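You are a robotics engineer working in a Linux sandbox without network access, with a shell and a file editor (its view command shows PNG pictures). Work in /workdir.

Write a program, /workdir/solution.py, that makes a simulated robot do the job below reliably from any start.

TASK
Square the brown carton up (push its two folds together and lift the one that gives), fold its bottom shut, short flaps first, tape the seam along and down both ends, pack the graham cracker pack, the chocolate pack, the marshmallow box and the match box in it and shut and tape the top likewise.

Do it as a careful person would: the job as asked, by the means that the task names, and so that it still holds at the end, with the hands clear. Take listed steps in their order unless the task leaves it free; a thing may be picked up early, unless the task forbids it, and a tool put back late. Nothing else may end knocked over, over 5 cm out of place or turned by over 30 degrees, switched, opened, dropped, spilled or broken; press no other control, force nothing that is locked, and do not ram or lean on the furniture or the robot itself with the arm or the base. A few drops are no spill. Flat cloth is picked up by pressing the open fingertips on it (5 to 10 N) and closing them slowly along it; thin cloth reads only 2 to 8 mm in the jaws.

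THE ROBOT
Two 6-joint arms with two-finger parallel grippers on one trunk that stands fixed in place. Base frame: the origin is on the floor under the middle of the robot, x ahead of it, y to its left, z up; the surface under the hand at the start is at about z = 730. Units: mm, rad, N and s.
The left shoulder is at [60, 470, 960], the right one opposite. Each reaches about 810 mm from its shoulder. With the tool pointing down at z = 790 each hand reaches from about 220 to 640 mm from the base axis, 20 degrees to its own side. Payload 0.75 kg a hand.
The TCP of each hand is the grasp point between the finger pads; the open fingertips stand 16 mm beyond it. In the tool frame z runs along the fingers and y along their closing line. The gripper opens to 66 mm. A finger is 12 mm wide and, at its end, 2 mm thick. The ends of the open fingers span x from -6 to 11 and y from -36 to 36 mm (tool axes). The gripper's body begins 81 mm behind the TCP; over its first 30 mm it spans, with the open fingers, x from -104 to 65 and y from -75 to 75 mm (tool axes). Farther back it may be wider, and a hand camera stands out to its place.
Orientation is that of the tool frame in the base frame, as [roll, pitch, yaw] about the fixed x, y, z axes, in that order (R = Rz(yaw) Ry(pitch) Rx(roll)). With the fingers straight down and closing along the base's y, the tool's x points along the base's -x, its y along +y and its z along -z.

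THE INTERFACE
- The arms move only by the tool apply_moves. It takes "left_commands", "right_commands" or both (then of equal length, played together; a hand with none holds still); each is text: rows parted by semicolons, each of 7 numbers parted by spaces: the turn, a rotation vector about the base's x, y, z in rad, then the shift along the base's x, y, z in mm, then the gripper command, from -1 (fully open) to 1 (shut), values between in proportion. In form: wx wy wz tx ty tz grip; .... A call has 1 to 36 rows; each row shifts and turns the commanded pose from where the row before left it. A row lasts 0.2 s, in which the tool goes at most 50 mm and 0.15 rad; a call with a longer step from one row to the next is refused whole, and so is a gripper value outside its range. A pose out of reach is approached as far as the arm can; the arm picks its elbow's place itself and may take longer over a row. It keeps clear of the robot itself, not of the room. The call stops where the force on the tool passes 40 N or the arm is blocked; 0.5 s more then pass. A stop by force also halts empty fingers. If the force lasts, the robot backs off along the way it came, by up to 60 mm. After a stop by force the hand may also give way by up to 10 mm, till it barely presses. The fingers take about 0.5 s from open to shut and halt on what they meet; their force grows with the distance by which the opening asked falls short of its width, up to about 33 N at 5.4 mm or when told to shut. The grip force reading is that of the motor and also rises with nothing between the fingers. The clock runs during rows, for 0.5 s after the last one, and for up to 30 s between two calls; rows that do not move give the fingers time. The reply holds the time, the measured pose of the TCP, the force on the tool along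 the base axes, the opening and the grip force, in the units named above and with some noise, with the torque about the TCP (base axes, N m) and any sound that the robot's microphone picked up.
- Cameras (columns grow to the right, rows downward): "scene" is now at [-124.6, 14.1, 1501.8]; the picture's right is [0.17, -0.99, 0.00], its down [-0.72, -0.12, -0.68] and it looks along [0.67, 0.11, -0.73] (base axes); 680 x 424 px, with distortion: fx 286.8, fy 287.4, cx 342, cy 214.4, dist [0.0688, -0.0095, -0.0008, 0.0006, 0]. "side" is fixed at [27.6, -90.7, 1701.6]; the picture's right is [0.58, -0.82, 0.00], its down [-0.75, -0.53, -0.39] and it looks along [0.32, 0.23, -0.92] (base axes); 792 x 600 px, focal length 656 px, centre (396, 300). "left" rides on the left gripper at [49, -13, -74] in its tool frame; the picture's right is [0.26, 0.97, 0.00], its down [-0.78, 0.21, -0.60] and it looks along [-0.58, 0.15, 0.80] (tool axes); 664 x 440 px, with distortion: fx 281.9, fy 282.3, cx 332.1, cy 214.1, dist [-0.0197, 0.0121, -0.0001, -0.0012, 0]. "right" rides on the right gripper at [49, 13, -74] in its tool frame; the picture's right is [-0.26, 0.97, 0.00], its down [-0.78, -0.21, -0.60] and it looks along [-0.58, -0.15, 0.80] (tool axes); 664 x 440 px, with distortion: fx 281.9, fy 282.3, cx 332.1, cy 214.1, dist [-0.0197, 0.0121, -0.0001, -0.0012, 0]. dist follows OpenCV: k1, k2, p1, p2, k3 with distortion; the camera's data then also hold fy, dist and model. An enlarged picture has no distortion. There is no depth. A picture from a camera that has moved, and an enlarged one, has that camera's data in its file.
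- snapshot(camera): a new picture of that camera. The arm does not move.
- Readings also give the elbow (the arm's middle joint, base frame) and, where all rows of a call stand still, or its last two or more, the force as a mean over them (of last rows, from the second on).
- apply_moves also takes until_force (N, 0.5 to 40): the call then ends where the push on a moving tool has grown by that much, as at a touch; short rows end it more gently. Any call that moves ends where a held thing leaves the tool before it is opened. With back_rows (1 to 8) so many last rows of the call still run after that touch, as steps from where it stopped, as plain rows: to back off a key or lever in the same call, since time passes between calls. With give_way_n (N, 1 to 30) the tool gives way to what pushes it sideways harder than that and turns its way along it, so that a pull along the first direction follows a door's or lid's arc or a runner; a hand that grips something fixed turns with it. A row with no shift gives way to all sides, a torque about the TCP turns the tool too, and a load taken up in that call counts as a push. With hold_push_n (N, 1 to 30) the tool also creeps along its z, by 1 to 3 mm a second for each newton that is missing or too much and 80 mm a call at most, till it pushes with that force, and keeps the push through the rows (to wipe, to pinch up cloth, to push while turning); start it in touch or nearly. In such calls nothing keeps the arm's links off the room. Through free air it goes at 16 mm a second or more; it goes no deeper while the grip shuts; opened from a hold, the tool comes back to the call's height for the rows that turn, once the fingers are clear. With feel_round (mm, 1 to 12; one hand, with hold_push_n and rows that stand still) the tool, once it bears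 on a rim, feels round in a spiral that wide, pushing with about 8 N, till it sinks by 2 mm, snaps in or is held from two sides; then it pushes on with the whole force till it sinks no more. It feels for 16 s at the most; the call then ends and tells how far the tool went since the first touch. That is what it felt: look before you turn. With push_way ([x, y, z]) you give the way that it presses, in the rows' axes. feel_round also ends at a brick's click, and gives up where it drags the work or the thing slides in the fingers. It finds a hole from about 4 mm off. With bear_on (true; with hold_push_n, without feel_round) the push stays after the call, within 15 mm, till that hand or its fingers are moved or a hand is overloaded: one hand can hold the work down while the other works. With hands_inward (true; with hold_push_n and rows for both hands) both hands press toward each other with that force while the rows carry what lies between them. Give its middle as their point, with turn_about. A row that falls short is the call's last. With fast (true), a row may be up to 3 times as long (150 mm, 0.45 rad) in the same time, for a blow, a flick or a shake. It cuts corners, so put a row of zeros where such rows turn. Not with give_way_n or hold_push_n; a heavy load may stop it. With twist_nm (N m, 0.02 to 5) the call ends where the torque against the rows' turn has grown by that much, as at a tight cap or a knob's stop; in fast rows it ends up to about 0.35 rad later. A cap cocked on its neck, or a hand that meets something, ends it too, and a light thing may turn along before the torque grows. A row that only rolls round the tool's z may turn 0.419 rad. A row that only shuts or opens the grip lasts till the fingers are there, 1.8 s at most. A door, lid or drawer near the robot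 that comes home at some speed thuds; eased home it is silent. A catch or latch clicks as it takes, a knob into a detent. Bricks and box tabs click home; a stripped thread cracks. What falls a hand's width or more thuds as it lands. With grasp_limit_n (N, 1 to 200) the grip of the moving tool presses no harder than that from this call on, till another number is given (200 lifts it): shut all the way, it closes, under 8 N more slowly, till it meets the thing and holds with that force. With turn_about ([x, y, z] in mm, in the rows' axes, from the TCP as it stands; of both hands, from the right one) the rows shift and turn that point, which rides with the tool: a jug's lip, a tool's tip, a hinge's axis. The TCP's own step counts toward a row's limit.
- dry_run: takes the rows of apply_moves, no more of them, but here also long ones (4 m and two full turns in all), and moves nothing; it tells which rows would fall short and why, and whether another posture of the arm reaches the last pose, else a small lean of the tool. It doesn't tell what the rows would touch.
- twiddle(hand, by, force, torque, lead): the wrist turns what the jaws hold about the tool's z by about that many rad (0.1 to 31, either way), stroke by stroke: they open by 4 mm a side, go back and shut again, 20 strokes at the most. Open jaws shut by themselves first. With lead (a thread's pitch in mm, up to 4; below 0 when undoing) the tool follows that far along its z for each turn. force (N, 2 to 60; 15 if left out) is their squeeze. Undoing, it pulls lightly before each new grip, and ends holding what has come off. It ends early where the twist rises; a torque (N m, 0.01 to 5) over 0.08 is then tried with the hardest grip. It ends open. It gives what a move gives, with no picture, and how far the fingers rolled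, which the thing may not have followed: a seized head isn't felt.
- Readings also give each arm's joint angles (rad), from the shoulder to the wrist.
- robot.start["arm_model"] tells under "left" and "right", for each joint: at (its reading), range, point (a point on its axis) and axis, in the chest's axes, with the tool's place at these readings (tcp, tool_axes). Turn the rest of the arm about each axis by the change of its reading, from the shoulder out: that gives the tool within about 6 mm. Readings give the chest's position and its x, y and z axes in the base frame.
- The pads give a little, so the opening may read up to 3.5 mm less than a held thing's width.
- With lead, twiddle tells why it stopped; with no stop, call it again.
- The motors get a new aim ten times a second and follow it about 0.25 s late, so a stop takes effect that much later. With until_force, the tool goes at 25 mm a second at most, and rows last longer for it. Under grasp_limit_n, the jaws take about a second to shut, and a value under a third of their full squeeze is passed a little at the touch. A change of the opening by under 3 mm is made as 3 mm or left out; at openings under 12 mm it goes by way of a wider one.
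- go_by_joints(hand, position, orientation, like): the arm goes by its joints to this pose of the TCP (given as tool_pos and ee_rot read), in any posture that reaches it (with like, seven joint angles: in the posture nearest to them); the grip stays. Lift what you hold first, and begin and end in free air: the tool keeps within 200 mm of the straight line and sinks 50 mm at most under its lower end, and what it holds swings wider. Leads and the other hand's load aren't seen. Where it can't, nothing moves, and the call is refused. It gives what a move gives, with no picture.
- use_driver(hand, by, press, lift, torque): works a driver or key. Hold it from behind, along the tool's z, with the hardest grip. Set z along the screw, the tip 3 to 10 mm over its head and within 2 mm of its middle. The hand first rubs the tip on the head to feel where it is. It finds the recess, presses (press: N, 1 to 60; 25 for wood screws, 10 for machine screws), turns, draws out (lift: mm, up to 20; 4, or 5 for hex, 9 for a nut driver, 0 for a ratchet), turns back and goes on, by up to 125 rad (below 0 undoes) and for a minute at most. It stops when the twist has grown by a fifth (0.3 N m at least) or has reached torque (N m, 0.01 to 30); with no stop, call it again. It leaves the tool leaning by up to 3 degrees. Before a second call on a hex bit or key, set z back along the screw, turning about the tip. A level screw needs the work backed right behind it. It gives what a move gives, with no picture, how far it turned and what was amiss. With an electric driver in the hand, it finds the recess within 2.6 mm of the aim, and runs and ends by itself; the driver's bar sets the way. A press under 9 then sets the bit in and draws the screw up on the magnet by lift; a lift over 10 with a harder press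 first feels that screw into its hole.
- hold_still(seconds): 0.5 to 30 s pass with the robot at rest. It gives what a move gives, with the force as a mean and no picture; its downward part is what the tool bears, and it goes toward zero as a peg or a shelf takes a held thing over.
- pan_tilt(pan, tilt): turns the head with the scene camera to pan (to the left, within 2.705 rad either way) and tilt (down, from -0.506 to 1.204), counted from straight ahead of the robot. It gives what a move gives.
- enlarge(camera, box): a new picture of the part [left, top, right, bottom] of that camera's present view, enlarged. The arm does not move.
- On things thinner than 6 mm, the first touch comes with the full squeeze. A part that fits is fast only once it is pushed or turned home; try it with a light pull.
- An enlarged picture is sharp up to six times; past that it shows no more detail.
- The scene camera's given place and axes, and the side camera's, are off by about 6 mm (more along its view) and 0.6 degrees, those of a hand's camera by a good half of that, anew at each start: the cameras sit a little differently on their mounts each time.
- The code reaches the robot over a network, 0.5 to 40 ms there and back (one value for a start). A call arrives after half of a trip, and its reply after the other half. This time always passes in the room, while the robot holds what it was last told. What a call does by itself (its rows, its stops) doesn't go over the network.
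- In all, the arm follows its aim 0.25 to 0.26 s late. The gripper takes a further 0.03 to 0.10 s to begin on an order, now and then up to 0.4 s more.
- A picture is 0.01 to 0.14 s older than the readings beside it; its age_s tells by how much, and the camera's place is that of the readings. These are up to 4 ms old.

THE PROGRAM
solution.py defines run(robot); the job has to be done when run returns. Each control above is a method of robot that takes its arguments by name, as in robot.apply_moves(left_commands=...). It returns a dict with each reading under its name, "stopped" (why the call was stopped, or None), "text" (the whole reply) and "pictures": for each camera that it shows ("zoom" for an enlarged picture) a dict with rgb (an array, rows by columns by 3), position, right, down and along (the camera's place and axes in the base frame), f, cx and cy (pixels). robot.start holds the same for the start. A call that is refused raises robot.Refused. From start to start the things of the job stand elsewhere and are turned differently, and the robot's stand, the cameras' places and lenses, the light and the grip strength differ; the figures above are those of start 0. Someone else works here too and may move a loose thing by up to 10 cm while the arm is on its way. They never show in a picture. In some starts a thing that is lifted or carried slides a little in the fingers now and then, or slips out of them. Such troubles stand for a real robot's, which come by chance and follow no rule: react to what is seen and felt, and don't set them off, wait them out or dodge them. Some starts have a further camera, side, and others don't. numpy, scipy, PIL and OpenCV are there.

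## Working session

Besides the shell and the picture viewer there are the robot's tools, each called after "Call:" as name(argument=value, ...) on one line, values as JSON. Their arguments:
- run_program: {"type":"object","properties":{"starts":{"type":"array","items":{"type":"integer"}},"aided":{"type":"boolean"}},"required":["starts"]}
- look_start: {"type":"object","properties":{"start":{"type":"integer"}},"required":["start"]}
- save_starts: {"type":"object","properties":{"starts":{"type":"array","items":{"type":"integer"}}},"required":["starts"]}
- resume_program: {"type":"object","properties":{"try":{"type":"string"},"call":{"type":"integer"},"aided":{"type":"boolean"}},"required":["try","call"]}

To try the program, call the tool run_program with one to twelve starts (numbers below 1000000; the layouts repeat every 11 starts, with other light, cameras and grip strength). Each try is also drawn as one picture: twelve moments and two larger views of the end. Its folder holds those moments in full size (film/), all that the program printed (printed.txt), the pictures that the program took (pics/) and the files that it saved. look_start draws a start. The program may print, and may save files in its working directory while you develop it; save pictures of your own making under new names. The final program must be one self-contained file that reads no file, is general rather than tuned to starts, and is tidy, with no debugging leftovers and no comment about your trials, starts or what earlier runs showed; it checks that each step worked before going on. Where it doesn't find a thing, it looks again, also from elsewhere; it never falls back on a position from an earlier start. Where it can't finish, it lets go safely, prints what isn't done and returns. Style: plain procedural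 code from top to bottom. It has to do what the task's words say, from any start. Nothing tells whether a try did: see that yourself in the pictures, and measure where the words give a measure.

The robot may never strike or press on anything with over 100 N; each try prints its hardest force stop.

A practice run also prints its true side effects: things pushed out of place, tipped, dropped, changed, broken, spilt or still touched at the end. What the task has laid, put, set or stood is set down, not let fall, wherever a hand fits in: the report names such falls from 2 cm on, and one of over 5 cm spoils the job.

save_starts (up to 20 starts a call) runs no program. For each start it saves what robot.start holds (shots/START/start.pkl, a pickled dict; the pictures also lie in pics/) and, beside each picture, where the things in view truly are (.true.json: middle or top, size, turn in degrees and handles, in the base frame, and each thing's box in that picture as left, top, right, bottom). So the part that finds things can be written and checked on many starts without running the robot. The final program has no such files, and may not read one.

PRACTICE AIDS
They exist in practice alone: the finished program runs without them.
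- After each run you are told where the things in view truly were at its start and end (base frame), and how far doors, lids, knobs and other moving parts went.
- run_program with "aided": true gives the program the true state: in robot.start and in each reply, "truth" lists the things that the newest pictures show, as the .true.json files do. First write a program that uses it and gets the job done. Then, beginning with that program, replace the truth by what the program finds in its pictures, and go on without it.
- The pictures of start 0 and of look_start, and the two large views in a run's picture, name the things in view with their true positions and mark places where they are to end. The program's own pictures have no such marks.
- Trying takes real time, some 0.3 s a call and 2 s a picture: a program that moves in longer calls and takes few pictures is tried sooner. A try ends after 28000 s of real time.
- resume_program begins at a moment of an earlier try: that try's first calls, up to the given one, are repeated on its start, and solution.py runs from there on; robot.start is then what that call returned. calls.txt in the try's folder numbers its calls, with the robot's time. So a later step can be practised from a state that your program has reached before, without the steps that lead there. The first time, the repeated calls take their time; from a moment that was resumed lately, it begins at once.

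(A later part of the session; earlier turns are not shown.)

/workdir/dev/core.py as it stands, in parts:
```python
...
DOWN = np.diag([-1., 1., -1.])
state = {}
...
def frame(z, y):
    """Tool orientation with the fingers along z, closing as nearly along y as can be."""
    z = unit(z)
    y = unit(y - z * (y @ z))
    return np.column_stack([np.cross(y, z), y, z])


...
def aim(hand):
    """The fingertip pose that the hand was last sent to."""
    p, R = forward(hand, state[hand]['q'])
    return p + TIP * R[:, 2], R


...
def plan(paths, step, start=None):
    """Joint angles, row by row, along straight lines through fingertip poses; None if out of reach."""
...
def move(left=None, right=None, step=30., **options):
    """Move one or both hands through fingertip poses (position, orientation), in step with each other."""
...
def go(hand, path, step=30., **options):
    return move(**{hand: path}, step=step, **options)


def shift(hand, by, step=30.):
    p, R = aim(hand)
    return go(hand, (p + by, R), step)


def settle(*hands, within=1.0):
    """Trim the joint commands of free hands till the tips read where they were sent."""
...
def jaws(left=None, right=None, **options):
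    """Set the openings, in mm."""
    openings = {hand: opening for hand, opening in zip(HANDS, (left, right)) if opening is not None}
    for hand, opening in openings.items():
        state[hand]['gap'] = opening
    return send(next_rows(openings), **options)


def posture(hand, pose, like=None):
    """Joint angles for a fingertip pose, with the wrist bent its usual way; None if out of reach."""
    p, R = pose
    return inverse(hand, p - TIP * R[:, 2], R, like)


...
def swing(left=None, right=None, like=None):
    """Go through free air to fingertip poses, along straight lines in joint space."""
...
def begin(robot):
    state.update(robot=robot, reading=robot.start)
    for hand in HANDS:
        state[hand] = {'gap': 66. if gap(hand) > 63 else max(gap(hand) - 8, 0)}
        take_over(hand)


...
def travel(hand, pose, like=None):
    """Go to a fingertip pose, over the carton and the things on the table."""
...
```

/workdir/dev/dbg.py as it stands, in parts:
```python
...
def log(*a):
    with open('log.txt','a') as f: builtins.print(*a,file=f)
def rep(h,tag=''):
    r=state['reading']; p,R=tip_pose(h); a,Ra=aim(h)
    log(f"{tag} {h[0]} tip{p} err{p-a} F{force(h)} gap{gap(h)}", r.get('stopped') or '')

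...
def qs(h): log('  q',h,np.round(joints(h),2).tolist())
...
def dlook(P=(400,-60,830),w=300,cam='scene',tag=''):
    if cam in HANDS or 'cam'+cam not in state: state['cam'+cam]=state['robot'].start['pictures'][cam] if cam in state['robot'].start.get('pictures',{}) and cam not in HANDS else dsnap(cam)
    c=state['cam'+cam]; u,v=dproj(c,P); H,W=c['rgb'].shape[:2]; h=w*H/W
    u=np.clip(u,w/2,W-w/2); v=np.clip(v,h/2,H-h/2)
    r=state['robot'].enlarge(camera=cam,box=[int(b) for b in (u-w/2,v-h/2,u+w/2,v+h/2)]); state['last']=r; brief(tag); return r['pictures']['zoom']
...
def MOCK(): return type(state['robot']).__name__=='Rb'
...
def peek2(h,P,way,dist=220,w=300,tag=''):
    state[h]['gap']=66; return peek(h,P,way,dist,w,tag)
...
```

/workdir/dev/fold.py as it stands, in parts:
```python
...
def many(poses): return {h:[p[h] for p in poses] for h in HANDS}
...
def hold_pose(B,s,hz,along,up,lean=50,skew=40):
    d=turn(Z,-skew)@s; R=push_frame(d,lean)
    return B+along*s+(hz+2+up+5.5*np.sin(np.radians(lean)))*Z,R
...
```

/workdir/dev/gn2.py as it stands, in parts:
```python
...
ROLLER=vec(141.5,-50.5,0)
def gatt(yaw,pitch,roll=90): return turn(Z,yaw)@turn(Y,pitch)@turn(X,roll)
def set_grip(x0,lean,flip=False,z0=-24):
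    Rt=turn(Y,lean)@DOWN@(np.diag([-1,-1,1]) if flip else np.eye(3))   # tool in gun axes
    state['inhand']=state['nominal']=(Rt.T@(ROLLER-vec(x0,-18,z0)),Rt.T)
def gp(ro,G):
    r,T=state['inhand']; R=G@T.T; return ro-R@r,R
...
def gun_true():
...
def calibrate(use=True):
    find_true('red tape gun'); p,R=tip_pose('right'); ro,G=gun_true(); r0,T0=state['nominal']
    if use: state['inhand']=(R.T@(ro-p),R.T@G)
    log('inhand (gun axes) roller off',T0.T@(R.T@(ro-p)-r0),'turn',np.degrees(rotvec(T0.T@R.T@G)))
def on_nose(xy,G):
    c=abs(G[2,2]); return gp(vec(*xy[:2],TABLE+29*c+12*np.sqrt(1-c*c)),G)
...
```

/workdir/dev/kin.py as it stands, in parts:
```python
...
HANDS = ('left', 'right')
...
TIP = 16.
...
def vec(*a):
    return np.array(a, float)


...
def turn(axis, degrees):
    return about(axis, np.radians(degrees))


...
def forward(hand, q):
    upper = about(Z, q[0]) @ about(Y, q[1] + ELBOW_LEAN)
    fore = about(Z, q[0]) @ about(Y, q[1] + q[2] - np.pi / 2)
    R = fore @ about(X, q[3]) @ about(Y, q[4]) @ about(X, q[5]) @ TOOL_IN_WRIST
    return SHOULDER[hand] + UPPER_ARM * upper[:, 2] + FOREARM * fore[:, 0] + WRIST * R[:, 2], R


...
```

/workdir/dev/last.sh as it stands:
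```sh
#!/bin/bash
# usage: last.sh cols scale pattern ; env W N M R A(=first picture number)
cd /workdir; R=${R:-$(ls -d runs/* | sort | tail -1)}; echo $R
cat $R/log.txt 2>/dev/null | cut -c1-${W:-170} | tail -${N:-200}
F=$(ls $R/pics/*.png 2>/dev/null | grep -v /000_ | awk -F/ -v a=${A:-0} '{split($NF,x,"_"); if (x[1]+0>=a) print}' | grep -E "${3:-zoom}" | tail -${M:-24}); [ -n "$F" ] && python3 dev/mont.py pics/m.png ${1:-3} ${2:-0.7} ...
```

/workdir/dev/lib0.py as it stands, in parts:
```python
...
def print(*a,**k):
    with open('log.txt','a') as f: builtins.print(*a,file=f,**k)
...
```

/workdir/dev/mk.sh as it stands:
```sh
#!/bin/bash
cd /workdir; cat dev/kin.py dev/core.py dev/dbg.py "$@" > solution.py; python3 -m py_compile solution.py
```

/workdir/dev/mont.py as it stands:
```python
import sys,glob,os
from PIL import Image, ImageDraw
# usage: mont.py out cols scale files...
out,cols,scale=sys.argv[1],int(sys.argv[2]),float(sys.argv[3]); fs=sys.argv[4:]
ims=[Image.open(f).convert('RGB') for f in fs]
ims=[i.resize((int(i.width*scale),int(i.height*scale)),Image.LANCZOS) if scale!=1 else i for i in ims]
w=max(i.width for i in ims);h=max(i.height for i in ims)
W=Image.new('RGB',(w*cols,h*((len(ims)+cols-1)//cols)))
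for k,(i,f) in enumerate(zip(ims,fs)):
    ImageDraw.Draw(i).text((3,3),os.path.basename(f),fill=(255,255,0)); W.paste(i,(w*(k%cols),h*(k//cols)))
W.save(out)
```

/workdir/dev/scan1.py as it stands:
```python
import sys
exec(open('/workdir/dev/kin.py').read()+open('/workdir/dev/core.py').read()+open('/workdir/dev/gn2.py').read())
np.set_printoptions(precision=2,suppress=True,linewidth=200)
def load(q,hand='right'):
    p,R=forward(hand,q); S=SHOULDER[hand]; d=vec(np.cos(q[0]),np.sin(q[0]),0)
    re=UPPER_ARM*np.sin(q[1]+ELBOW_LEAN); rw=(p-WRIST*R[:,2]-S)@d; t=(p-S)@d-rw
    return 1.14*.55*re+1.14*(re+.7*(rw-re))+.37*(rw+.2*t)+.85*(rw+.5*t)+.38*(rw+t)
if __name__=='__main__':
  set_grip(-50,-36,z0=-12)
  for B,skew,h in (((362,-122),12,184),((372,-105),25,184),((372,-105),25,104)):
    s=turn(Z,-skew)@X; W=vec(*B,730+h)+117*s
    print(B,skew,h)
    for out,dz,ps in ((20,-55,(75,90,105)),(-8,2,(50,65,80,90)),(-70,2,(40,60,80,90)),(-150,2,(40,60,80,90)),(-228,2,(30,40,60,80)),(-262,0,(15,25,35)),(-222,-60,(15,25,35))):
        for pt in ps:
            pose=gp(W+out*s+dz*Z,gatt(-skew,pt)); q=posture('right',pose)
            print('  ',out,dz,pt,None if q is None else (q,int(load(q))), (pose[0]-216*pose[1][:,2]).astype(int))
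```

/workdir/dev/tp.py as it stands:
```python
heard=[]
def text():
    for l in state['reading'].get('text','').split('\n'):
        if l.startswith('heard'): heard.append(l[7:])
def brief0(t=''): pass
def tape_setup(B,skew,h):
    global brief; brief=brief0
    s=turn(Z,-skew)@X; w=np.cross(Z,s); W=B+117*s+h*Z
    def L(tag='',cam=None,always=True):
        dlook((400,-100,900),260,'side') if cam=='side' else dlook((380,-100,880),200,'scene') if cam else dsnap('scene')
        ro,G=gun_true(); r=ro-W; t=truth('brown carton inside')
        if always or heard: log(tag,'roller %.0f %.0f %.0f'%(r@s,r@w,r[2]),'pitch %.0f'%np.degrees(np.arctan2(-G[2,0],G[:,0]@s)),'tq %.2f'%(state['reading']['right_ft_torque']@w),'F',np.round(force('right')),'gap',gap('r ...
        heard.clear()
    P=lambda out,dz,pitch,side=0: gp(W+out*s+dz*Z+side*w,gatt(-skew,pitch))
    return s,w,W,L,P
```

```bash
cd /workdir; grep -E "T |STOP" runs/041_start10/log.txt | cut -c1-110 | tail -14; echo; cut -c1-110 runs/043_start10/log.txt | head -20; grep -h -A12 "135" runs/03[5-9]_start10/log.txt | grep "T " | cut -c1-100 | tail -12
```

```text
   T  C[429, 0, 861] yaw135 tilt90 lbf=0 rbf=-0 lw=89 rw=89 bbf=-1 fbf=0 bw=91 ltf=0 rtf=-0 ftf=1
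   T  C[431, -2, 861] yaw135 tilt90 lbf=14 rbf=19 lw=89 rw=89 bbf=-1 fbf=0 bw=91 ltf=0 rtf=-0 ftf=1
   T  C[430, -2, 861] yaw135 tilt90 lbf=31 rbf=33 lw=89 rw=89 bbf=-1 fbf=0 bw=91 ltf=0 rtf=-0 ftf=1
   T  C[430, -2, 861] yaw135 tilt90 lbf=51 rbf=53 lw=89 rw=89 bbf=-1 fbf=0 bw=91 ltf=0 rtf=-0 btf=-1
   T  C[430, -2, 861] yaw135 tilt90 lbf=73 rbf=69 lw=89 rw=89 bbf=-1 fbf=0 bw=91 ltf=0 rtf=-0 ftf=1
   T  C[430, -2, 861] yaw135 tilt90 lbf=96 rbf=87 lw=89 rw=89 bbf=-1 fbf=0 bw=91 ltf=0 rtf=-0 ftf=1
   T  C[430, -2, 861] yaw135 tilt90 lbf=108 rbf=101 lw=89 rw=89 bbf=-1 fbf=0 bw=91 ltf=0 rtf=-0 ftf=1
   T  C[430, -2, 861] yaw135 tilt90 lbf=118 rbf=112 lw=89 rw=89 bw=91 bbf=-1 fbf=0 ltf=0 rtf=-0 ftf=1
   T held 0.5 C[430, -2, 861] yaw135 tilt90 lbf=64 rbf=60 lw=89 rw=89 bbf=-1 fbf=0 bw=91 ltf=0 rtf=-0 ftf=1
   T held 10 C[430, -2, 861] yaw135 tilt90 lbf=71 rbf=70 lw=89 rw=89 bbf=-1 fbf=0 bw=91 ltf=0 rtf=-0 ftf=0
   T held 30 C[429, -2, 861] yaw135 tilt90 lbf=71 rbf=70 lw=89 rw=89 bbf=-1 fbf=0 bw=91 ltf=0 rtf=-0 ftf=0

[372. -60. 730.] [ 0.7 -0.7 -0. ]
90 l tip[322.6  -9.2 912.8] err[ 0.8  0.6 -0.1] F[-0.7  0.3  5. ] gap0.0 
 r tip[ 423.9 -111.4  914.3] err[ 1.7 -1.2  1.4] F[ 1.6 -1.5  5.1] gap0.0 
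   T  C[429, -2, 861] yaw135 tilt90 rbf=93 lbf=98 lw=89
120 l tip[322.1  -8.8 895.4] err[ 1.8 -0.6  2.4] F[ 2.6 -0.4  4.6] gap0.0 
 r tip[ 421.5 -108.4  895.7] err[-2.3  3.3  2.7] F[-1.   2.   4.1] gap0.0 
   T  C[429, -3, 861] yaw135 tilt90 lbf=121 rbf=116 lw=89
135 l tip[318.6  -5.5 886.3] err[ 1.8 -0.7  2.8] F[ 1.4 -1.   4.4] gap0.0 
 r tip[ 424.6 -111.4  886. ] err[-2.6  3.8  2.5] F[0.  3.  4.8] gap0.0 
   T  C[429, -3, 861] yaw135 tilt90 lbf=134 rbf=129 lw=89
150 l tip[314.2  -0.9 878.8] err[ 2.7 -1.3  3.4] F[-1.1  2.9  1.8] gap0.0 
 r tip[ 429.7 -114.9  878.9] err[-2.8  5.5  3.6] F[5.1 5.7 1.7] gap0.0 
   T  C[429, -3, 861] yaw135 tilt90 lbf=144 rbf=141 lw=89
165 l tip[313.4   2.6 880. ] err[ 8.5 -4.5 10.7] F[ 5.  -4.8  3.5] gap0.0 
 r tip[ 428.8 -112.5  877.3] err[-10.3  14.7   8. ] F[-0.1 11.7  2.3] gap0.0 
   T  C[430, -2, 861] yaw135 tilt90 lbf=144 rbf=142 lw=88
   T held C[429, -2, 861] yaw135 tilt90 rbf=86 lbf=88 lw=88
15 l tip[431.4  -0.1 971.3] err[ 9.6 10.1 -1.9] F[10.3 -1.2  0.7] gap0.0 
 r tip[ 320.5 -109.9  971.1] err[-2.  -0.3 -2. ] F[-7.  -7.   0.6] gap0.0 
   T  C[430, -4, 861] yaw135 tilt90 fbf=8 bbf=14 rbf=86 lbf=88 lw=88
```

View /workdir/pics/lay.png

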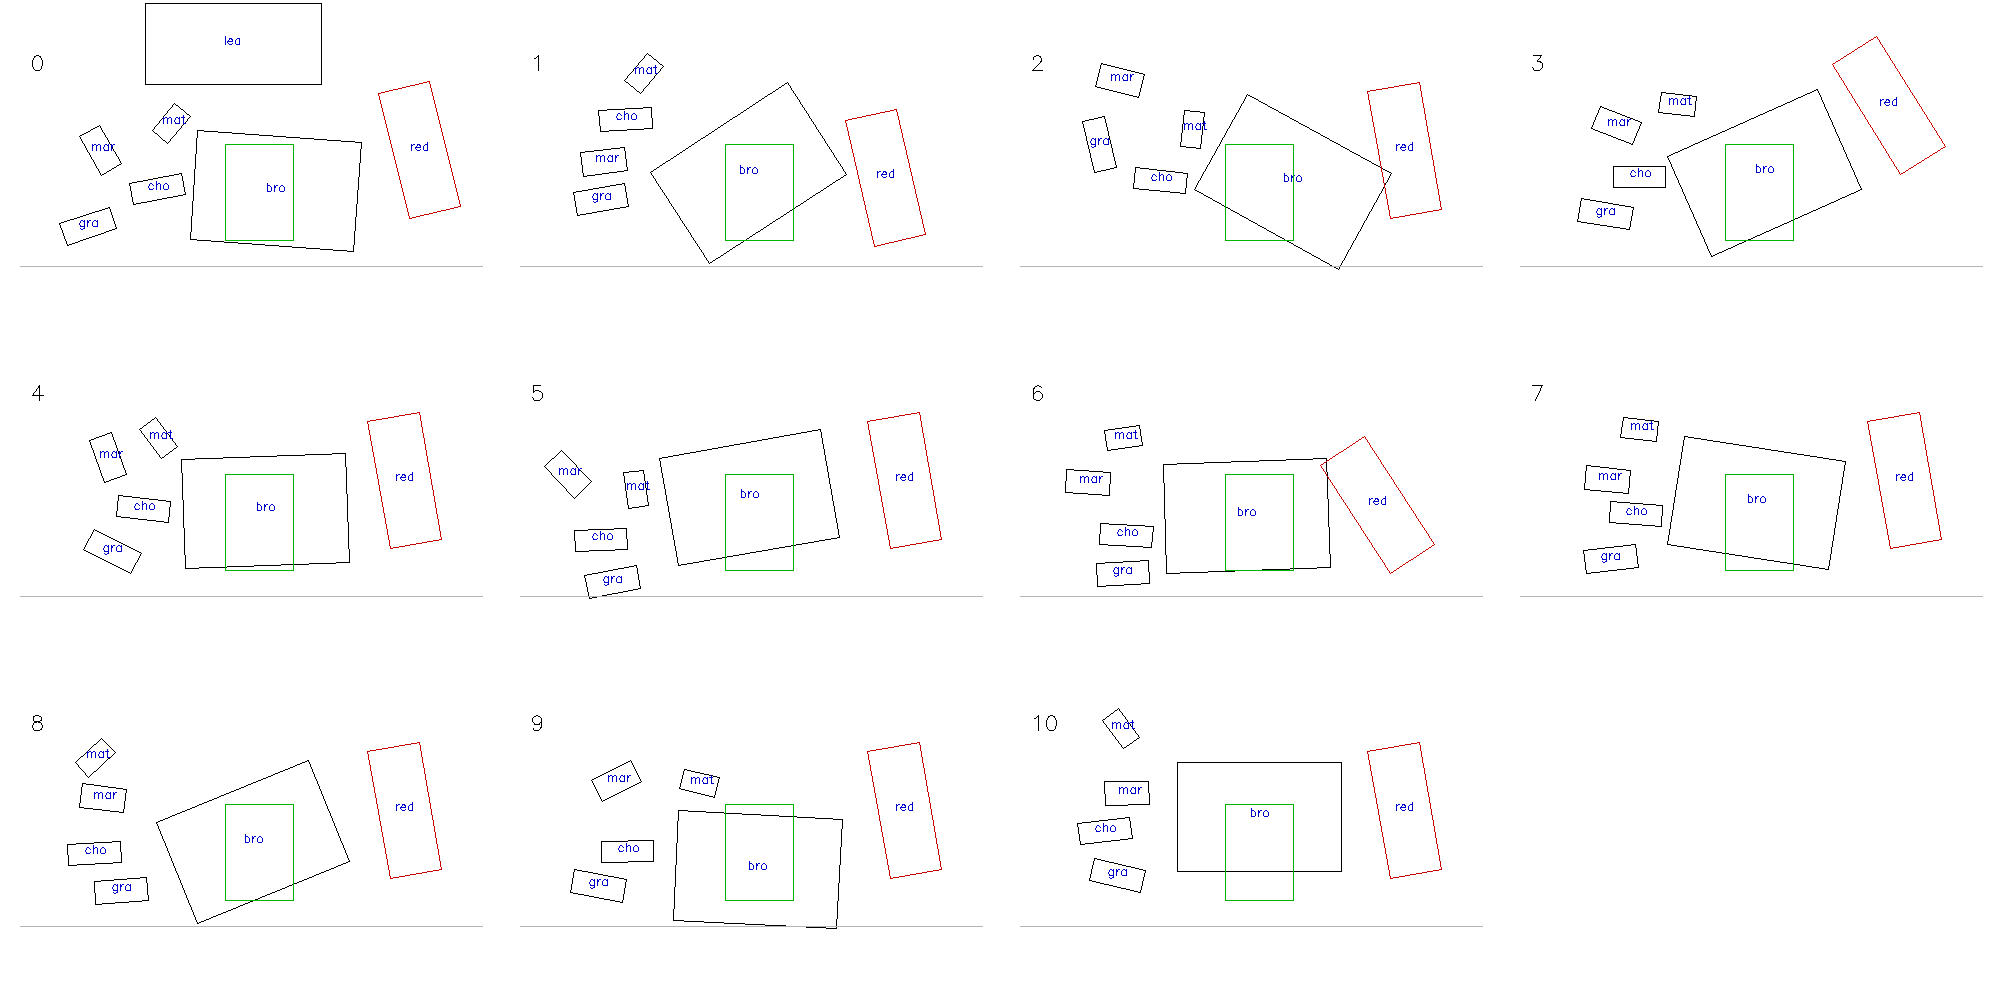

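```bash
cd /workdir; sed -n 186,190p runs/059_start10/calls.txt; cat >> dev/tp.py <<'E'
def lift_gun2(c,yaw,grip=(-60,-45,True,-14)):
    set_grip(*grip); Rg=turn(Z,yaw); ro=c+Rg@ROLLER; P,R=gp(ro,Rg)
    state['right']['gap']=64; travel('right',(P+100*Z,R),like=vec(0,0,0,-1.8,-.8,-2.5)); go('right',(P+35*Z,R)); go('right',(P,R),step=10); settle('right'); jaws(right=0); calibrate(False)
    go('right',[on_nose(ro,gatt(yaw-(yaw+5)*t,55*t,90*t)) for t in np.linspace(0,1,11)[1:]],step=15); calibrate(False)
    return ro
E
cat > dev/e32.py <<'E'
def run(robot):
    begin(robot); B=vec(362,-122.5,730); s,w,W,L,P=tape_setup(B,12,184)
    if MOCK(): swing(left=hold_pose(B,s,182,-45,0),right=(vec(400,-300,1050),DOWN))
    shift('left',-27*Z,6); state['bulk']=(B,s,vec(120,86,190))
    ro=lift_gun2(vec(480,-451,759),60)
    go('right',gp(vec(520,-350,800),gatt(-8,60)),step=15); qs('right'); a=state['right']['q']; b=posture('right',P(25,0,80,-170))
    for q in np.linspace(a,b,6):
        p,R=forward('right',q); r,T=state['inhand']; log('  roller',p+TIP*R[:,2]+R@r,(R@T)[:,0])
    swing(right=P(25,0,80,-170)); qs('right')
    go('right',[P(25,25,85,-80),P(25,25,85)],step=20); settle('right',within=2); calibrate()
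    go('right',[P(25,25,85),P(22,-58,85)],step=8); settle('right',within=2); L('free')
    for o in (5,-5,-15,-25): go('right',P(o,-58,85),step=4); L('press%d'%o)
    for z in (-50,-42,-34,-26,-18,-10,-2): go('right',P(-25,z,85),step=4); L('up')
    go('right',[P(20,-8,85),P(20,22,85),P(-8,22,80)],step=8); settle('right',within=2); calibrate(); L('above',1)
    go('right',P(-8,22,80),step=8); settle('right',within=2); go('right',P(-8,2,80),step=4); L('down')
    go('right',P(-70,2,80),step=4); L('top')
    shift('left',60*Z); go('left',(vec(400,250,1050),aim('left')[1])); L('left off')
    go('right',[P(-228,2,65)],step=5); L('top2')
    go('right',[P(-228,25,65),P(-262,25,45),P(-262,0,25)],step=8); settle('right',within=2); calibrate()
    H=lambda up: hold_pose(B,s,182,30,up,lean=55,skew=80)
    swing(left=H(70)); go('left',H(5)); go('left',H(-26),step=6); go('right',P(-258,-4,22),step=4); settle('right',within=2); L('free')
    for o in (-240,-232,-224): go('right',P(o,-4,22),step=4); L('pressed')
    for z in (-12,-20,-28,-36,-44,-52,-60): go('right',P(-224,z,22),step=4); L('down')
    go('right',[P(-262,-55,25),P(-262,0,35)],step=6); L('off');  go('right',[P(-262,60,45),P(-262,60,60,-120)],step=12); L('away',1)
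E
dev/mk.sh dev/fold.py dev/gn2.py dev/tp.py dev/e32.py; python3 -W ignore dev/mock.py 10 v | grep -E "roller \[|mock|rror|  q "
```

```text
186 300.7 s enlarge
187 302.8 s apply_moves
188 302.9 s enlarge
189 306.0 s apply_moves
190 307.0 s apply_moves
mock ok 49 calls 111.1 s
  q right [0.01, -0.1, 2.16, -2.04, -0.81, 0.8]
  roller [ 520. -350.  800.] [ 0.5 -0.1 -0.9]
  roller [ 683.8 -438.1  934.2] [ 0.7 -0.3 -0.6]
  roller [ 687.3 -570.6  975.2] [ 0.6 -0.6 -0.6]
  roller [ 606.1 -598.2  923.9] [ 0.3 -0.6 -0.7]
  roller [ 524.3 -493.9  878.8] [ 0.1 -0.4 -0.9]
  roller [ 465.6 -318.3  914. ] [ 0.2 -0.  -1. ]
  q right [0.06, -0.04, 1.59, 0.74, 1.27, -1.48]
```

Call:
resume_program(try="059_start10", call=188, aided=true)

```text
start 10: the program ran to its end; ended at 419 s after 95 calls; force stops 0; side effects: campfire box back bottom is still touched; campfire gun is still touched; picture: runs/063_start10/film.png
truly, at the start (base frame, mm): brown carton middle [460.0, 10.0, 732.0], turned -90.0 degrees; graham cracker pack middle [320.0, 268.0, 750.0], turned 77.0 degrees; brown carton inside top [415.0, 10.0, 813.0], turned -90.0 degrees; chocolate pack middle [426.0, 298.0, 743.0], turned 97.0 degrees; marshmallow box middle [516.0, 245.0, 751.0], turned -89.0 degrees; match box middle [670.0, 260.0, 743.0], turned 36.0 degrees; brown carton front bottom flap middle [369.0, 10.0, 732.0], turned to 0.0 degrees (shut 90.0, open 0.0); brown carton left bottom flap middle [373.0, 45.0, 738.0], turned to 0.0 degrees (shut 90.0, open 0.0); brown carton back bottom flap middle [369.0, -150.0, 741.0], turned to 0.0 degrees (shut 90.0, open 0.0); brown carton left wall middle [460.0, 45.0, 738.0], turned to 2.0 degrees (shut 90.0, open 0.0); brown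 carton back wall middle [460.0, -150.0, 741.0], turned to 178.0 degrees (shut 90.0, open 0.0); brown carton right bottom flap middle [373.0, -185.0, 735.0], turned to -0.0 degrees (shut 90.0, open 0.0); brown carton left top flap middle [547.0, 45.0, 738.0], turned to 0.0 degrees (shut 90.0, open 0.0); brown carton front top flap middle [551.0, 10.0, 732.0], turned to 0.0 degrees (shut 90.0, open 0.0); brown carton back top flap middle [551.0, -150.0, 741.0], turned to 0.0 degrees (shut 90.0, open 0.0)
truly, at the end (base frame, mm): brown carton middle [376.0, -40.0, 861.0], turned 168.0 degrees; graham cracker pack middle [320.0, 268.0, 750.0], turned 77.0 degrees; brown carton inside top [359.0, -120.0, 906.0], turned 168.0 degrees; chocolate pack middle [426.0, 298.0, 743.0], turned 97.0 degrees; marshmallow box middle [516.0, 245.0, 751.0], turned -89.0 degrees; match box middle [670.0, 260.0, 743.0], turned 36.0 degrees; brown carton back bottom flap middle [353.0, -161.0, 912.0], turned to 90.3 degrees (shut 90.0, open 0.0); brown carton front bottom flap middle [367.0, -80.0, 912.0], turned to 90.2 degrees (shut 90.0, open 0.0); brown carton left bottom flap middle [435.0, -138.0, 908.0], turned to 90.1 degrees (shut 90.0, open 0.0); brown carton right bottom flap middle [286.0, -104.0, 908.0], turned to 90.2 degrees (shut 90.0, open 0.0); red tape gun middle [167.0, -208.0, 1106.0], turned -18.0 degrees; brown carton back wall middle [345.0, -201.0, 861.0], turned to 88.9 degrees (shut 90.0, open 0.0); brown carton left wall middle [474.0, -145.0, 861.0], turned to 91.1 degrees (shut 90.0, open 0.0); brown carton right wall middle [246.0, -96.0, 861.0], turned to 91.1 degrees (shut 90.0, open 0.0); brown carton back top flap middle [345.0, -200.0, 770.0], turned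 to 2.0 degrees (shut 90.0, open 0.0); brown carton front top flap middle [376.0, -41.0, 770.0], turned to 1.0 degrees (shut 90.0, open 0.0)
truly, parts that move: brown carton front bottom flap turns from 90 (shut) to 0 (open) degrees: 0 at the start, 0 to 90.3 on the way, 90.2 at the end; brown carton left bottom flap turns from 90 (shut) to 0 (open) degrees: 0 at the start, 0 to 90.8 on the way, 90.1 at the end; brown carton back bottom flap turns from 90 (shut) to 0 (open) degrees: 0 at the start, -2.9 to 90.3 on the way, 90.3 at the end; brown carton left wall turns from 90 (shut) to 0 (open) degrees: 2 at the start, 2 to 91.4 on the way, 91.1 at the end; brown carton back wall turns from 90 (shut) to 0 (open) degrees: 178 at the start, 88.6 to 178 on the way, 88.9 at the end; brown carton right bottom flap turns from 90 (shut) to 0 (open) degrees: -0 at the start, -0 to 90.8 on the way, 90.2 at the end; brown carton left top flap turns from 90 (shut) to 0 (open) degrees: 0 at the start, 0 to 0 on the way, 0 at the end; brown carton front top flap turns from 90 (shut) to 0 (open) degrees: 0 at the start, -4.2 to 2.8 on the way, 1 at the end
```

```bash
cd /workdir; W=150 dev/last.sh 2 0.9 | grep -v "roller \["
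```

```text
runs/063_start10
   ASTRAY left [338.  -97.4 926.8] [ 1.7 -5.7 26.7]
inhand (gun axes) roller off [-0.2 11.8 -0.9] turn [ 0.1 -0.  -0.1]
inhand (gun axes) roller off [ -9.4 -15.3  -5.1] turn [-1.7 -0.7 -1.3]
  q right [0.01, -0.08, 2.17, -2.04, -0.81, 0.8]
  q right [0.07, -0.02, 1.59, 0.73, 1.28, -1.47]
inhand (gun axes) roller off [-2.7 -1.5  1.4] turn [ 0.9 -1.9 -0. ]
free roller 19 -4 -60 pitch 85 tq 0.16 F [ 8.  3. -3.] gap 21.9 [] ([356.0, -129.0], 168.0)
press5 roller 11 -7 -61 pitch 83 tq -0.20 F [ 9.  2. -2.] gap 21.9 [] ([356.0, -129.0], 168.0)
press-5 roller 10 -4 -61 pitch 82 tq -0.47 F [10.  1. -2.] gap 21.9 [] ([356.0, -129.0], 168.0)
press-15 roller 12 -5 -63 pitch 79 tq -0.55 F [11.  2. -2.] gap 22.1 [] ([356.0, -129.0], 168.0)
press-25 roller 9 -6 -63 pitch 77 tq -0.78 F [11.  2. -3.] gap 22.7 [] ([356.0, -129.0], 168.0)
up roller 10 -5 -56 pitch 76 tq -0.79 F [ 5. -1. -8.] gap 23.0 [] ([356.0, -129.0], 168.0)
up roller 10 -2 -49 pitch 76 tq -0.75 F [ 5. -1. -8.] gap 23.0 ['rip'] ([356.0, -129.0], 168.0)
up roller 10 -2 -42 pitch 76 tq -0.81 F [ 4. -1. -7.] gap 23.0 [] ([356.0, -129.0], 168.0)
up roller 10 -2 -34 pitch 76 tq -0.73 F [ 4. -0. -7.] gap 23.0 ['rip'] ([356.0, -129.0], 168.0)
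up roller 10 -2 -26 pitch 76 tq -0.68 F [ 4. -1. -8.] gap 23.0 [] ([356.0, -129.0], 168.0)
up roller 10 -2 -18 pitch 76 tq -0.68 F [ 3. -1. -7.] gap 23.0 [] ([356.0, -129.0], 168.0)
up roller 11 -1 -8 pitch 76 tq -0.66 F [-2. -3. -8.] gap 23.0 [] ([356.0, -129.0], 168.0)
inhand (gun axes) roller off [ 0.4  2.2 -4.7] turn [0.6 0.1 1.2]
above roller -5 7 19 pitch 79 tq 0.25 F [ 0.  1. -7.] gap 21.9 [] ([356.0, -129.0], 168.0)
down roller -9 4 12 pitch 79 tq 0.16 F [6. 3. 4.] gap 21.9 ['rip'] ([356.0, -129.0], 168.0)
top roller -65 3 11 pitch 79 tq 0.02 F [6. 2. 5.] gap 21.6 ['rip, rip'] ([356.0, -129.0], 168.0)
left off roller -67 3 12 pitch 79 tq 0.02 F [4. 2. 3.] gap 21.6 [] ([358.0, -124.0], 168.0)
top2 roller -229 5 12 pitch 64 tq -0.15 F [1. 2. 3.] gap 21.9 ['rip, rip'] ([356.0, -121.0], 168.0)
inhand (gun axes) roller off [-12.   -6.8 -15.9] turn [ 0.3  2.5 -0.7]
   ASTRAY left [ 393.  -136.1  934.6] [ 1.7 -7.3 42.1]
free roller -258 0 -5 pitch 22 tq 0.48 F [ 0.  1. -3.] gap 21.6 [] ([359.0, -120.0], 168.0)
pressed roller -251 4 -12 pitch 25 tq 0.63 F [-6.  5. -5.] gap 21.9 [] ([359.0, -120.0], 168.0)
pressed roller -251 2 -25 pitch 29 tq 0.80 F [-7.  5. -5.] gap 23.0 [] ([359.0, -120.0], 168.0)
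pressed roller -251 3 -30 pitch 31 tq 1.09 F [-9.  7. -5.] gap 23.5 ['rip'] ([359.0, -120.0], 168.0)
down roller -251 4 -41 pitch 32 tq 1.08 F [-8.  2. -2.] gap 23.8 [] ([359.0, -120.0], 168.0)
down roller -250 3 -48 pitch 31 tq 1.11 F [-7.  2. -2.] gap 23.8 ['rip'] ([359.0, -120.0], 168.0)
down roller -250 3 -56 pitch 31 tq 1.08 F [-7.  2. -1.] gap 23.8 [] ([359.0, -120.0], 168.0)
down roller -251 3 -65 pitch 32 tq 0.97 F [-7.  2. -1.] gap 23.8 [] ([359.0, -120.0], 168.0)
down roller -251 1 -74 pitch 32 tq 0.99 F [-7.  2. -2.] gap 23.8 [] ([359.0, -120.0], 168.0)
down roller -251 2 -82 pitch 32 tq 0.94 F [-6.  1. -1.] gap 23.8 [] ([359.0, -120.0], 168.0)
down roller -251 3 -91 pitch 32 tq 1.09 F [-9.  2. -2.] gap 23.8 [] ([359.0, -120.0], 168.0)
off roller -282 -5 -27 pitch 43 tq 0.25 F [-1. -1. -8.] gap 23.8 [] ([359.0, -120.0], 168.0)
away roller -281 -127 42 pitch 67 tq 0.23 F [-2.  3. -1.] gap 23.5 ['snap'] ([359.0, -120.0], 168.0)
```

View /workdir/pics/m.png

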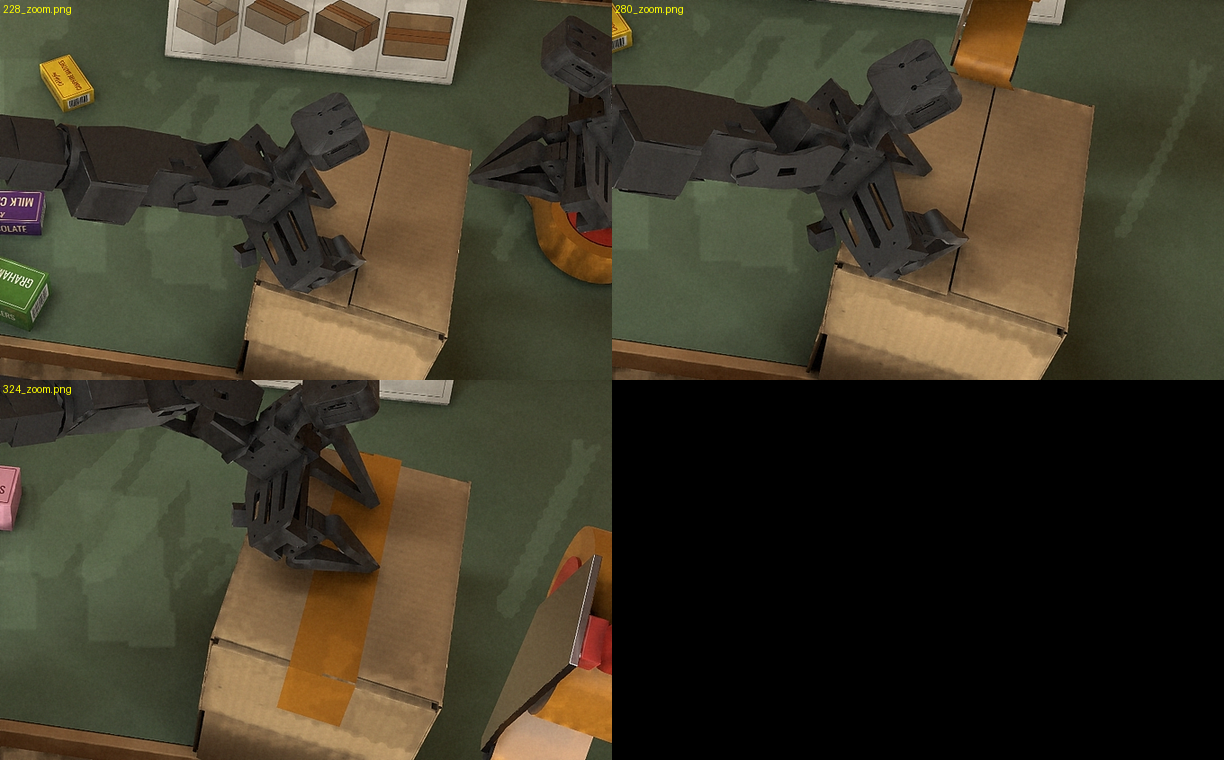

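```bash
cd /workdir
python3 dev/mont.py pics/m.png 3 0.7 $(ls runs/025_start10/pics/*zoom.png | head -9)
```

```text
(no output)
```

View /workdir/pics/m.png

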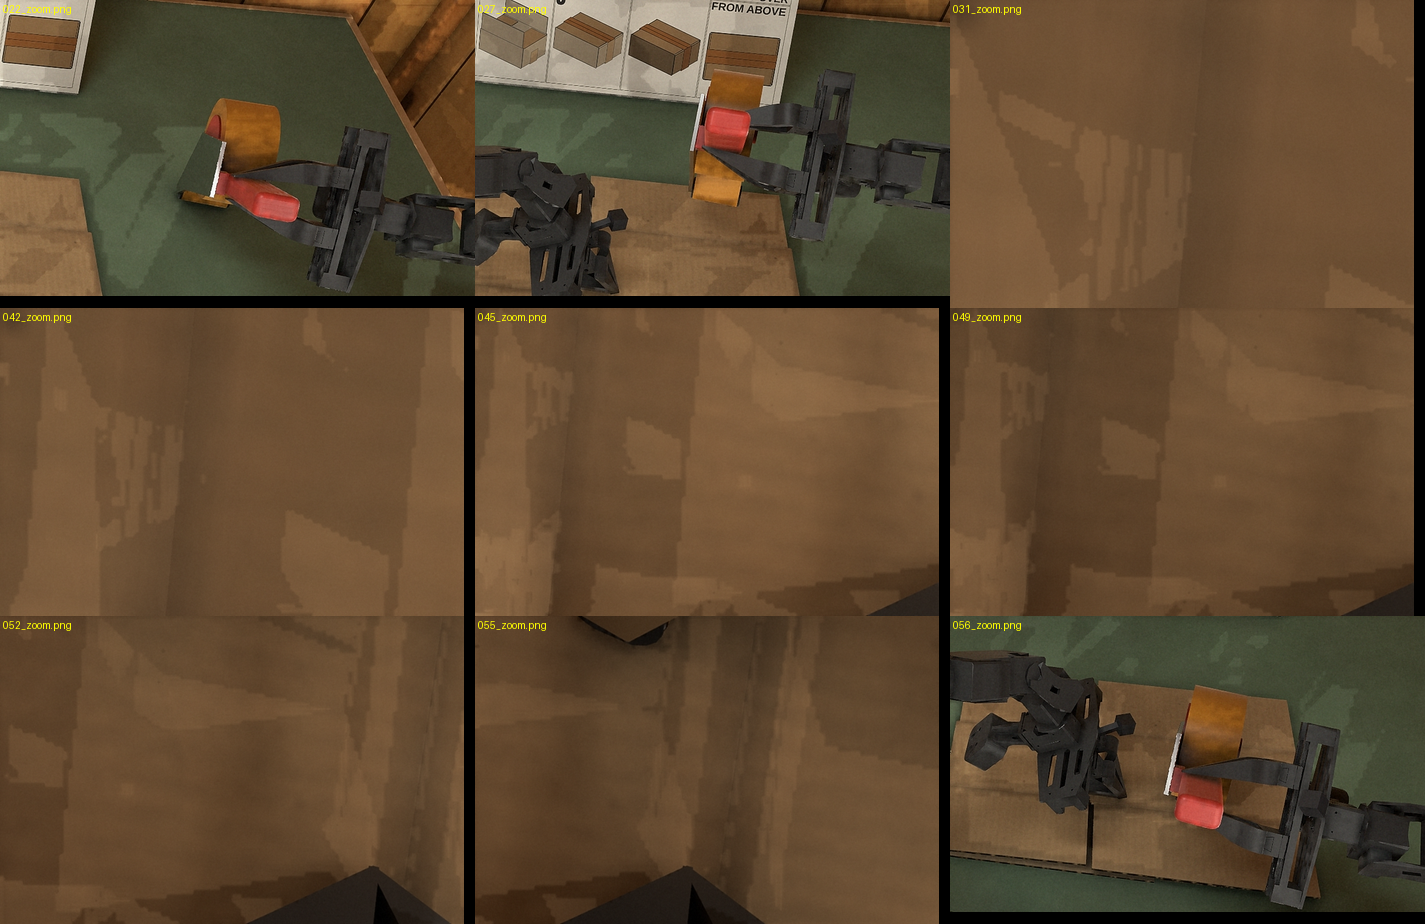

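```bash
cd /workdir; cat > dev/flip.py <<'E'
def clamp(centre,s,roll,half,dip,ways):
    """Both hands' open fingertips on the long walls of the carton, which is rolled about its cross axis."""
    w=np.cross(Z,s); K=turn(w,roll); out={}
    for hand,side in zip(HANDS,(1,-1)):
        a=np.radians(dip); z=-side*w*np.cos(a)-K@Z*np.sin(a)
        out[hand]=(centre+side*(half+5.5*abs(np.sin(a)))*w,frame(z,ways[hand]*K@s))
    return out
E
python3 - <<'E'
exec(open('dev/scan1.py').read().split("if __name__")[0]); exec(open('dev/flip.py').read())
for B,skew in (((365,-115),12),((365,-70),0)):
  s=turn(Z,-skew)@X
  for dirn in (1,-1):
    for hand in HANDS:
      for way in (1,-1):
        ways={h:way for h in HANDS}
        P=[clamp(vec(*B,828),s,0,83,40,ways)[hand]]+[clamp(vec(*B,900),s,dirn*r,83,40*np.cos(np.radians(r)),ways)[hand] for r in range(0,181,15)]+[clamp(vec(*B,816),s,dirn*180,83,-40,ways)[hand]]
        for like in (None,vec(0,0,0,-2,-1,2),vec(0,0,0,2,-1,-2),vec(0,0,0,-2,-1,-2),vec(0,0,0,2,-1,2)):
            q=posture(hand,P[0],like)
            if q is None: continue
            pl=plan({hand:P[1:]},20,{hand:q})
            if pl: A=np.array(pl[hand]); print(B,dirn,hand,way,'camdown' if P[0][1][2,0]<0 else 'camup',A[0],A[-1],'q4',A[:,4].min().round(2),A[:,4].max().round(2)); break
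E
```

```text
(365, -115) 1 left 1 camdown [-0.76  0.71  1.44 -1.11  0.82  1.76] [-0.76  0.77  1.44 -1.17  0.79 -1.3 ] q4 0.55 1.38
(365, -115) 1 left -1 camup [-0.76  0.71  1.44  2.03 -0.82  1.76] [-0.76  0.77  1.44  1.97 -0.79 -1.3 ] q4 -1.38 -0.55
(365, -115) 1 right 1 camup [ 0.41  0.21  2.39 -1.5  -0.68 -2.4 ] [ 0.41  0.31  2.4  -1.36 -0.69  0.57] q4 -1.49 -0.53
(365, -115) 1 right -1 camdown [ 0.41  0.21  2.39  1.64  0.68 -2.4 ] [0.41 0.31 2.4  1.78 0.69 0.57] q4 0.53 1.49
(365, -115) -1 left 1 camdown [-0.76  0.71  1.44  2.03 -0.82 -1.38] [-0.76  0.77  1.44  1.97 -0.79  1.84] q4 -1.38 -0.55
(365, -115) -1 left -1 camup [-0.76  0.71  1.44 -1.11  0.82 -1.38] [-0.76  0.77  1.44 -1.17  0.79  1.84] q4 0.55 1.38
(365, -115) -1 right 1 camup [0.41 0.21 2.39 1.64 0.68 0.74] [ 0.41  0.31  2.4   1.78  0.69 -2.58] q4 0.53 1.49
(365, -115) -1 right -1 camdown [ 0.41  0.21  2.39 -1.5  -0.68  0.74] [ 0.41  0.31  2.4  -1.36 -0.69 -2.58] q4 -1.49 -0.53
(365, -70) 1 left 1 camdown [-0.76  0.52  1.8  -1.38  0.6   1.94] [-0.76  0.59  1.81 -1.49  0.59 -1.07] q4 0.39 1.27
(365, -70) 1 left -1 camup [-0.76  0.52  1.8   1.76 -0.6   1.94] [-0.76  0.59  1.81  1.65 -0.59 -1.07] q4 -1.27 -0.39
(365, -70) 1 right 1 camup [ 0.45  0.34  2.15 -1.75 -0.78 -2.24] [ 0.45  0.43  2.15 -1.66 -0.76  0.77] q4 -1.47 -0.65
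(365, -70) 1 right -1 camdown [ 0.45  0.34  2.15  1.39  0.78 -2.24] [0.45 0.43 2.15 1.48 0.76 0.77] q4 0.65 1.47
(365, -70) -1 left 1 camdown [-0.76  0.52  1.8   1.76 -0.6  -1.2 ] [-0.76  0.59  1.81  1.65 -0.59  2.07] q4 -1.27 -0.39
(365, -70) -1 left -1 camup [-0.76  0.52  1.8  -1.38  0.6  -1.2 ] [-0.76  0.59  1.81 -1.49  0.59  2.07] q4 0.39 1.27
(365, -70) -1 right 1 camup [0.45 0.34 2.15 1.39 0.78 0.9 ] [ 0.45  0.43  2.15  1.48  0.76 -2.37] q4 0.65 1.47
(365, -70) -1 right -1 camdown [ 0.45  0.34  2.15 -1.75 -0.78  0.9 ] [ 0.45  0.43  2.15 -1.66 -0.76 -2.37] q4 -1.47 -0.65
```

```bash
cd /workdir; tail -2 runs/063_start10/calls.txt; cat >> dev/flip.py <<'E'
def flip_box(B,s):
    ways={'left':1,'right':-1}; C=lambda z,roll,half: clamp(B+z*Z,s,roll,half,40*np.cos(np.radians(roll)),ways)
    state['left']['gap']=state['right']['gap']=66
    for h,(p,R) in C(98,0,125).items(): travel(h,(p+40*Z,R))
    move(**C(98,0,95),step=15); settle(*HANDS); move(**C(98,0,72),step=4); rep('left'); rep('right'); dlook((380,-100,880),260,tag='clamped')
    move(**C(175,0,72),step=10)
    for r in (45,90,135,180): move(**many([C(175,r-k,72) for k in (30,15,0)]),step=20); rep('left',r); rep('right'); dlook((380,-100,880),260,tag=str(r))
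    move(**C(100,180,72),step=10); move(**C(82,180,72),step=4); rep('left'); rep('right'); dlook((380,-100,880),260,tag='down')
    move(**C(84,180,105),step=8); move(**C(200,180,150),step=20); dlook((380,-100,830),200,tag='free')
E
cat > dev/e33.py <<'E'
def run(robot):
    global brief
    b0=brief; begin(robot); B=vec(361,-120.5,730); s,w,W,L,P=tape_setup(B,12,184); brief=b0; set_grip(-60,-45,True,-14)
    if MOCK(): swing(left=hold_pose(B,s,182,30,0,lean=55,skew=80),right=P(-262,60,60,-120))
    shift('left',70*Z); state['bulk']=(B,s,vec(120,86,190)); go('right',P(-120,60,70,-120)); settle('right',within=2); calibrate()
    ro,G=gun_true(); log('gun',ro,G); state['gunpose']=(ro,G); peek2('left',ro-G@vec(70,-30,0),G[:,2],260,330,'sideon'); ro,G=gun_true(); pickle.dump((ro,G),open('gun.pkl','wb'))
    travel('left',(vec(330,250,1000),DOWN))
    go('right',P(25,0,80,-170)); set_grip(-60,-45,True,-14); yaw=55; ro=vec(480,-450,759)+turn(Z,yaw)@ROLLER
    swing(right=gp(vec(520,-350,800),gatt(-8,60)),like=vec(0,0,0,-2,-.8,.8))
    go('right',[on_nose(ro,gatt(yaw-(yaw+5)*t,55*t,90*t)) for t in np.linspace(1,0,11)],step=15); rep('right'); jaws(right=64); shift('right',110*Z); dlook(ro,260,tag='gun down')
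    flip_box(B,s)
E
dev/mk.sh dev/fold.py dev/gn2.py dev/tp.py dev/flip.py dev/e33.py; python3 -W ignore dev/mock.py 10
```

```text
282 419.4 s apply_moves
283 419.5 s enlarge
mock ok 24 calls 74.0 s
```

Call:
resume_program(try="063_start10", call=283, aided=true)

```text
start 10: the program ran to its end; ended at 502 s after 50 calls; force stops 3, the hardest at 44 N; side effects: none; picture: runs/064_start10/film.png
truly, at the start (base frame, mm): brown carton middle [460.0, 10.0, 732.0], turned -90.0 degrees; graham cracker pack middle [320.0, 268.0, 750.0], turned 77.0 degrees; brown carton inside top [415.0, 10.0, 813.0], turned -90.0 degrees; chocolate pack middle [426.0, 298.0, 743.0], turned 97.0 degrees; marshmallow box middle [516.0, 245.0, 751.0], turned -89.0 degrees; match box middle [670.0, 260.0, 743.0], turned 36.0 degrees; brown carton front bottom flap middle [369.0, 10.0, 732.0], turned to 0.0 degrees (shut 90.0, open 0.0); brown carton left bottom flap middle [373.0, 45.0, 738.0], turned to 0.0 degrees (shut 90.0, open 0.0); brown carton back bottom flap middle [369.0, -150.0, 741.0], turned to 0.0 degrees (shut 90.0, open 0.0); brown carton left wall middle [460.0, 45.0, 738.0], turned to 2.0 degrees (shut 90.0, open 0.0); brown carton back wall middle [460.0, -150.0, 741.0], turned to 178.0 degrees (shut 90.0, open 0.0); brown carton right bottom flap middle [373.0, -185.0, 735.0], turned to -0.0 degrees (shut 90.0, open 0.0); brown carton left top flap middle [547.0, 45.0, 738.0], turned to 0.0 degrees (shut 90.0, open 0.0); brown carton front top flap middle [551.0, 10.0, 732.0], turned to 0.0 degrees (shut 90.0, open 0.0); brown carton back top flap middle [551.0, -150.0, 741.0], turned to 0.0 degrees (shut 90.0, open 0.0)
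truly, at the end (base frame, mm): brown carton middle [361.0, -21.0, 861.0], turned 163.0 degrees; graham cracker pack middle [320.0, 268.0, 750.0], turned 77.0 degrees; brown carton inside top [338.0, -100.0, 906.0], turned 163.0 degrees; chocolate pack middle [426.0, 298.0, 743.0], turned 97.0 degrees; marshmallow box middle [516.0, 245.0, 751.0], turned -89.0 degrees; match box middle [670.0, 260.0, 743.0], turned 36.0 degrees; brown carton front bottom flap middle [350.0, -60.0, 912.0], turned to 90.2 degrees (shut 90.0, open 0.0); brown carton back wall middle [318.0, -179.0, 861.0], turned to 88.9 degrees (shut 90.0, open 0.0); brown carton back bottom flap middle [329.0, -140.0, 912.0], turned to 90.2 degrees (shut 90.0, open 0.0); brown carton left bottom flap middle [412.0, -123.0, 908.0], turned to 90.0 degrees (shut 90.0, open 0.0); brown carton right bottom flap middle [267.0, -78.0, 908.0], turned to 90.0 degrees (shut 90.0, open 0.0); brown carton front top flap middle [361.0, -22.0, 770.0], turned to 0.9 degrees (shut 90.0, open 0.0); brown carton back top flap middle [317.0, -180.0, 770.0], turned to -1.3 degrees (shut 90.0, open 0.0); brown carton left wall middle [451.0, -133.0, 861.0], turned to 91.1 degrees (shut 90.0, open 0.0); brown carton right wall middle [227.0, -67.0, 861.0], turned to 91.1 degrees (shut 90.0, open 0.0); brown carton left top flap middle [451.0, -133.0, 774.0], turned to -0.0 degrees (shut 90.0, open 0.0)
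truly, parts that move: brown carton front bottom flap turns from 90 (shut) to 0 (open) degrees: 0 at the start, 0 to 90.3 on the way, 90.2 at the end; brown carton left bottom flap turns from 90 (shut) to 0 (open) degrees: 0 at the start, 0 to 90.8 on the way, 90 at the end; brown carton back bottom flap turns from 90 (shut) to 0 (open) degrees: 0 at the start, 0 to 90.3 on the way, 90.2 at the end; brown carton left wall turns from 90 (shut) to 0 (open) degrees: 2 at the start, 2 to 91.1 on the way, 91.1 at the end; brown carton back wall turns from 90 (shut) to 0 (open) degrees: 178 at the start, 88.6 to 178 on the way, 88.9 at the end; brown carton right bottom flap turns from 90 (shut) to 0 (open) degrees: -0 at the start, -0 to 90.8 on the way, 90 at the end; brown carton left top flap turns from 90 (shut) to 0 (open) degrees: 0 at the start, 0 to 0 on the way, -0 at the end; brown carton front top flap turns from 90 (shut) to 0 (open) degrees: 0 at the start, -4.2 to 7.8 on the way, 0.9 at the end
```

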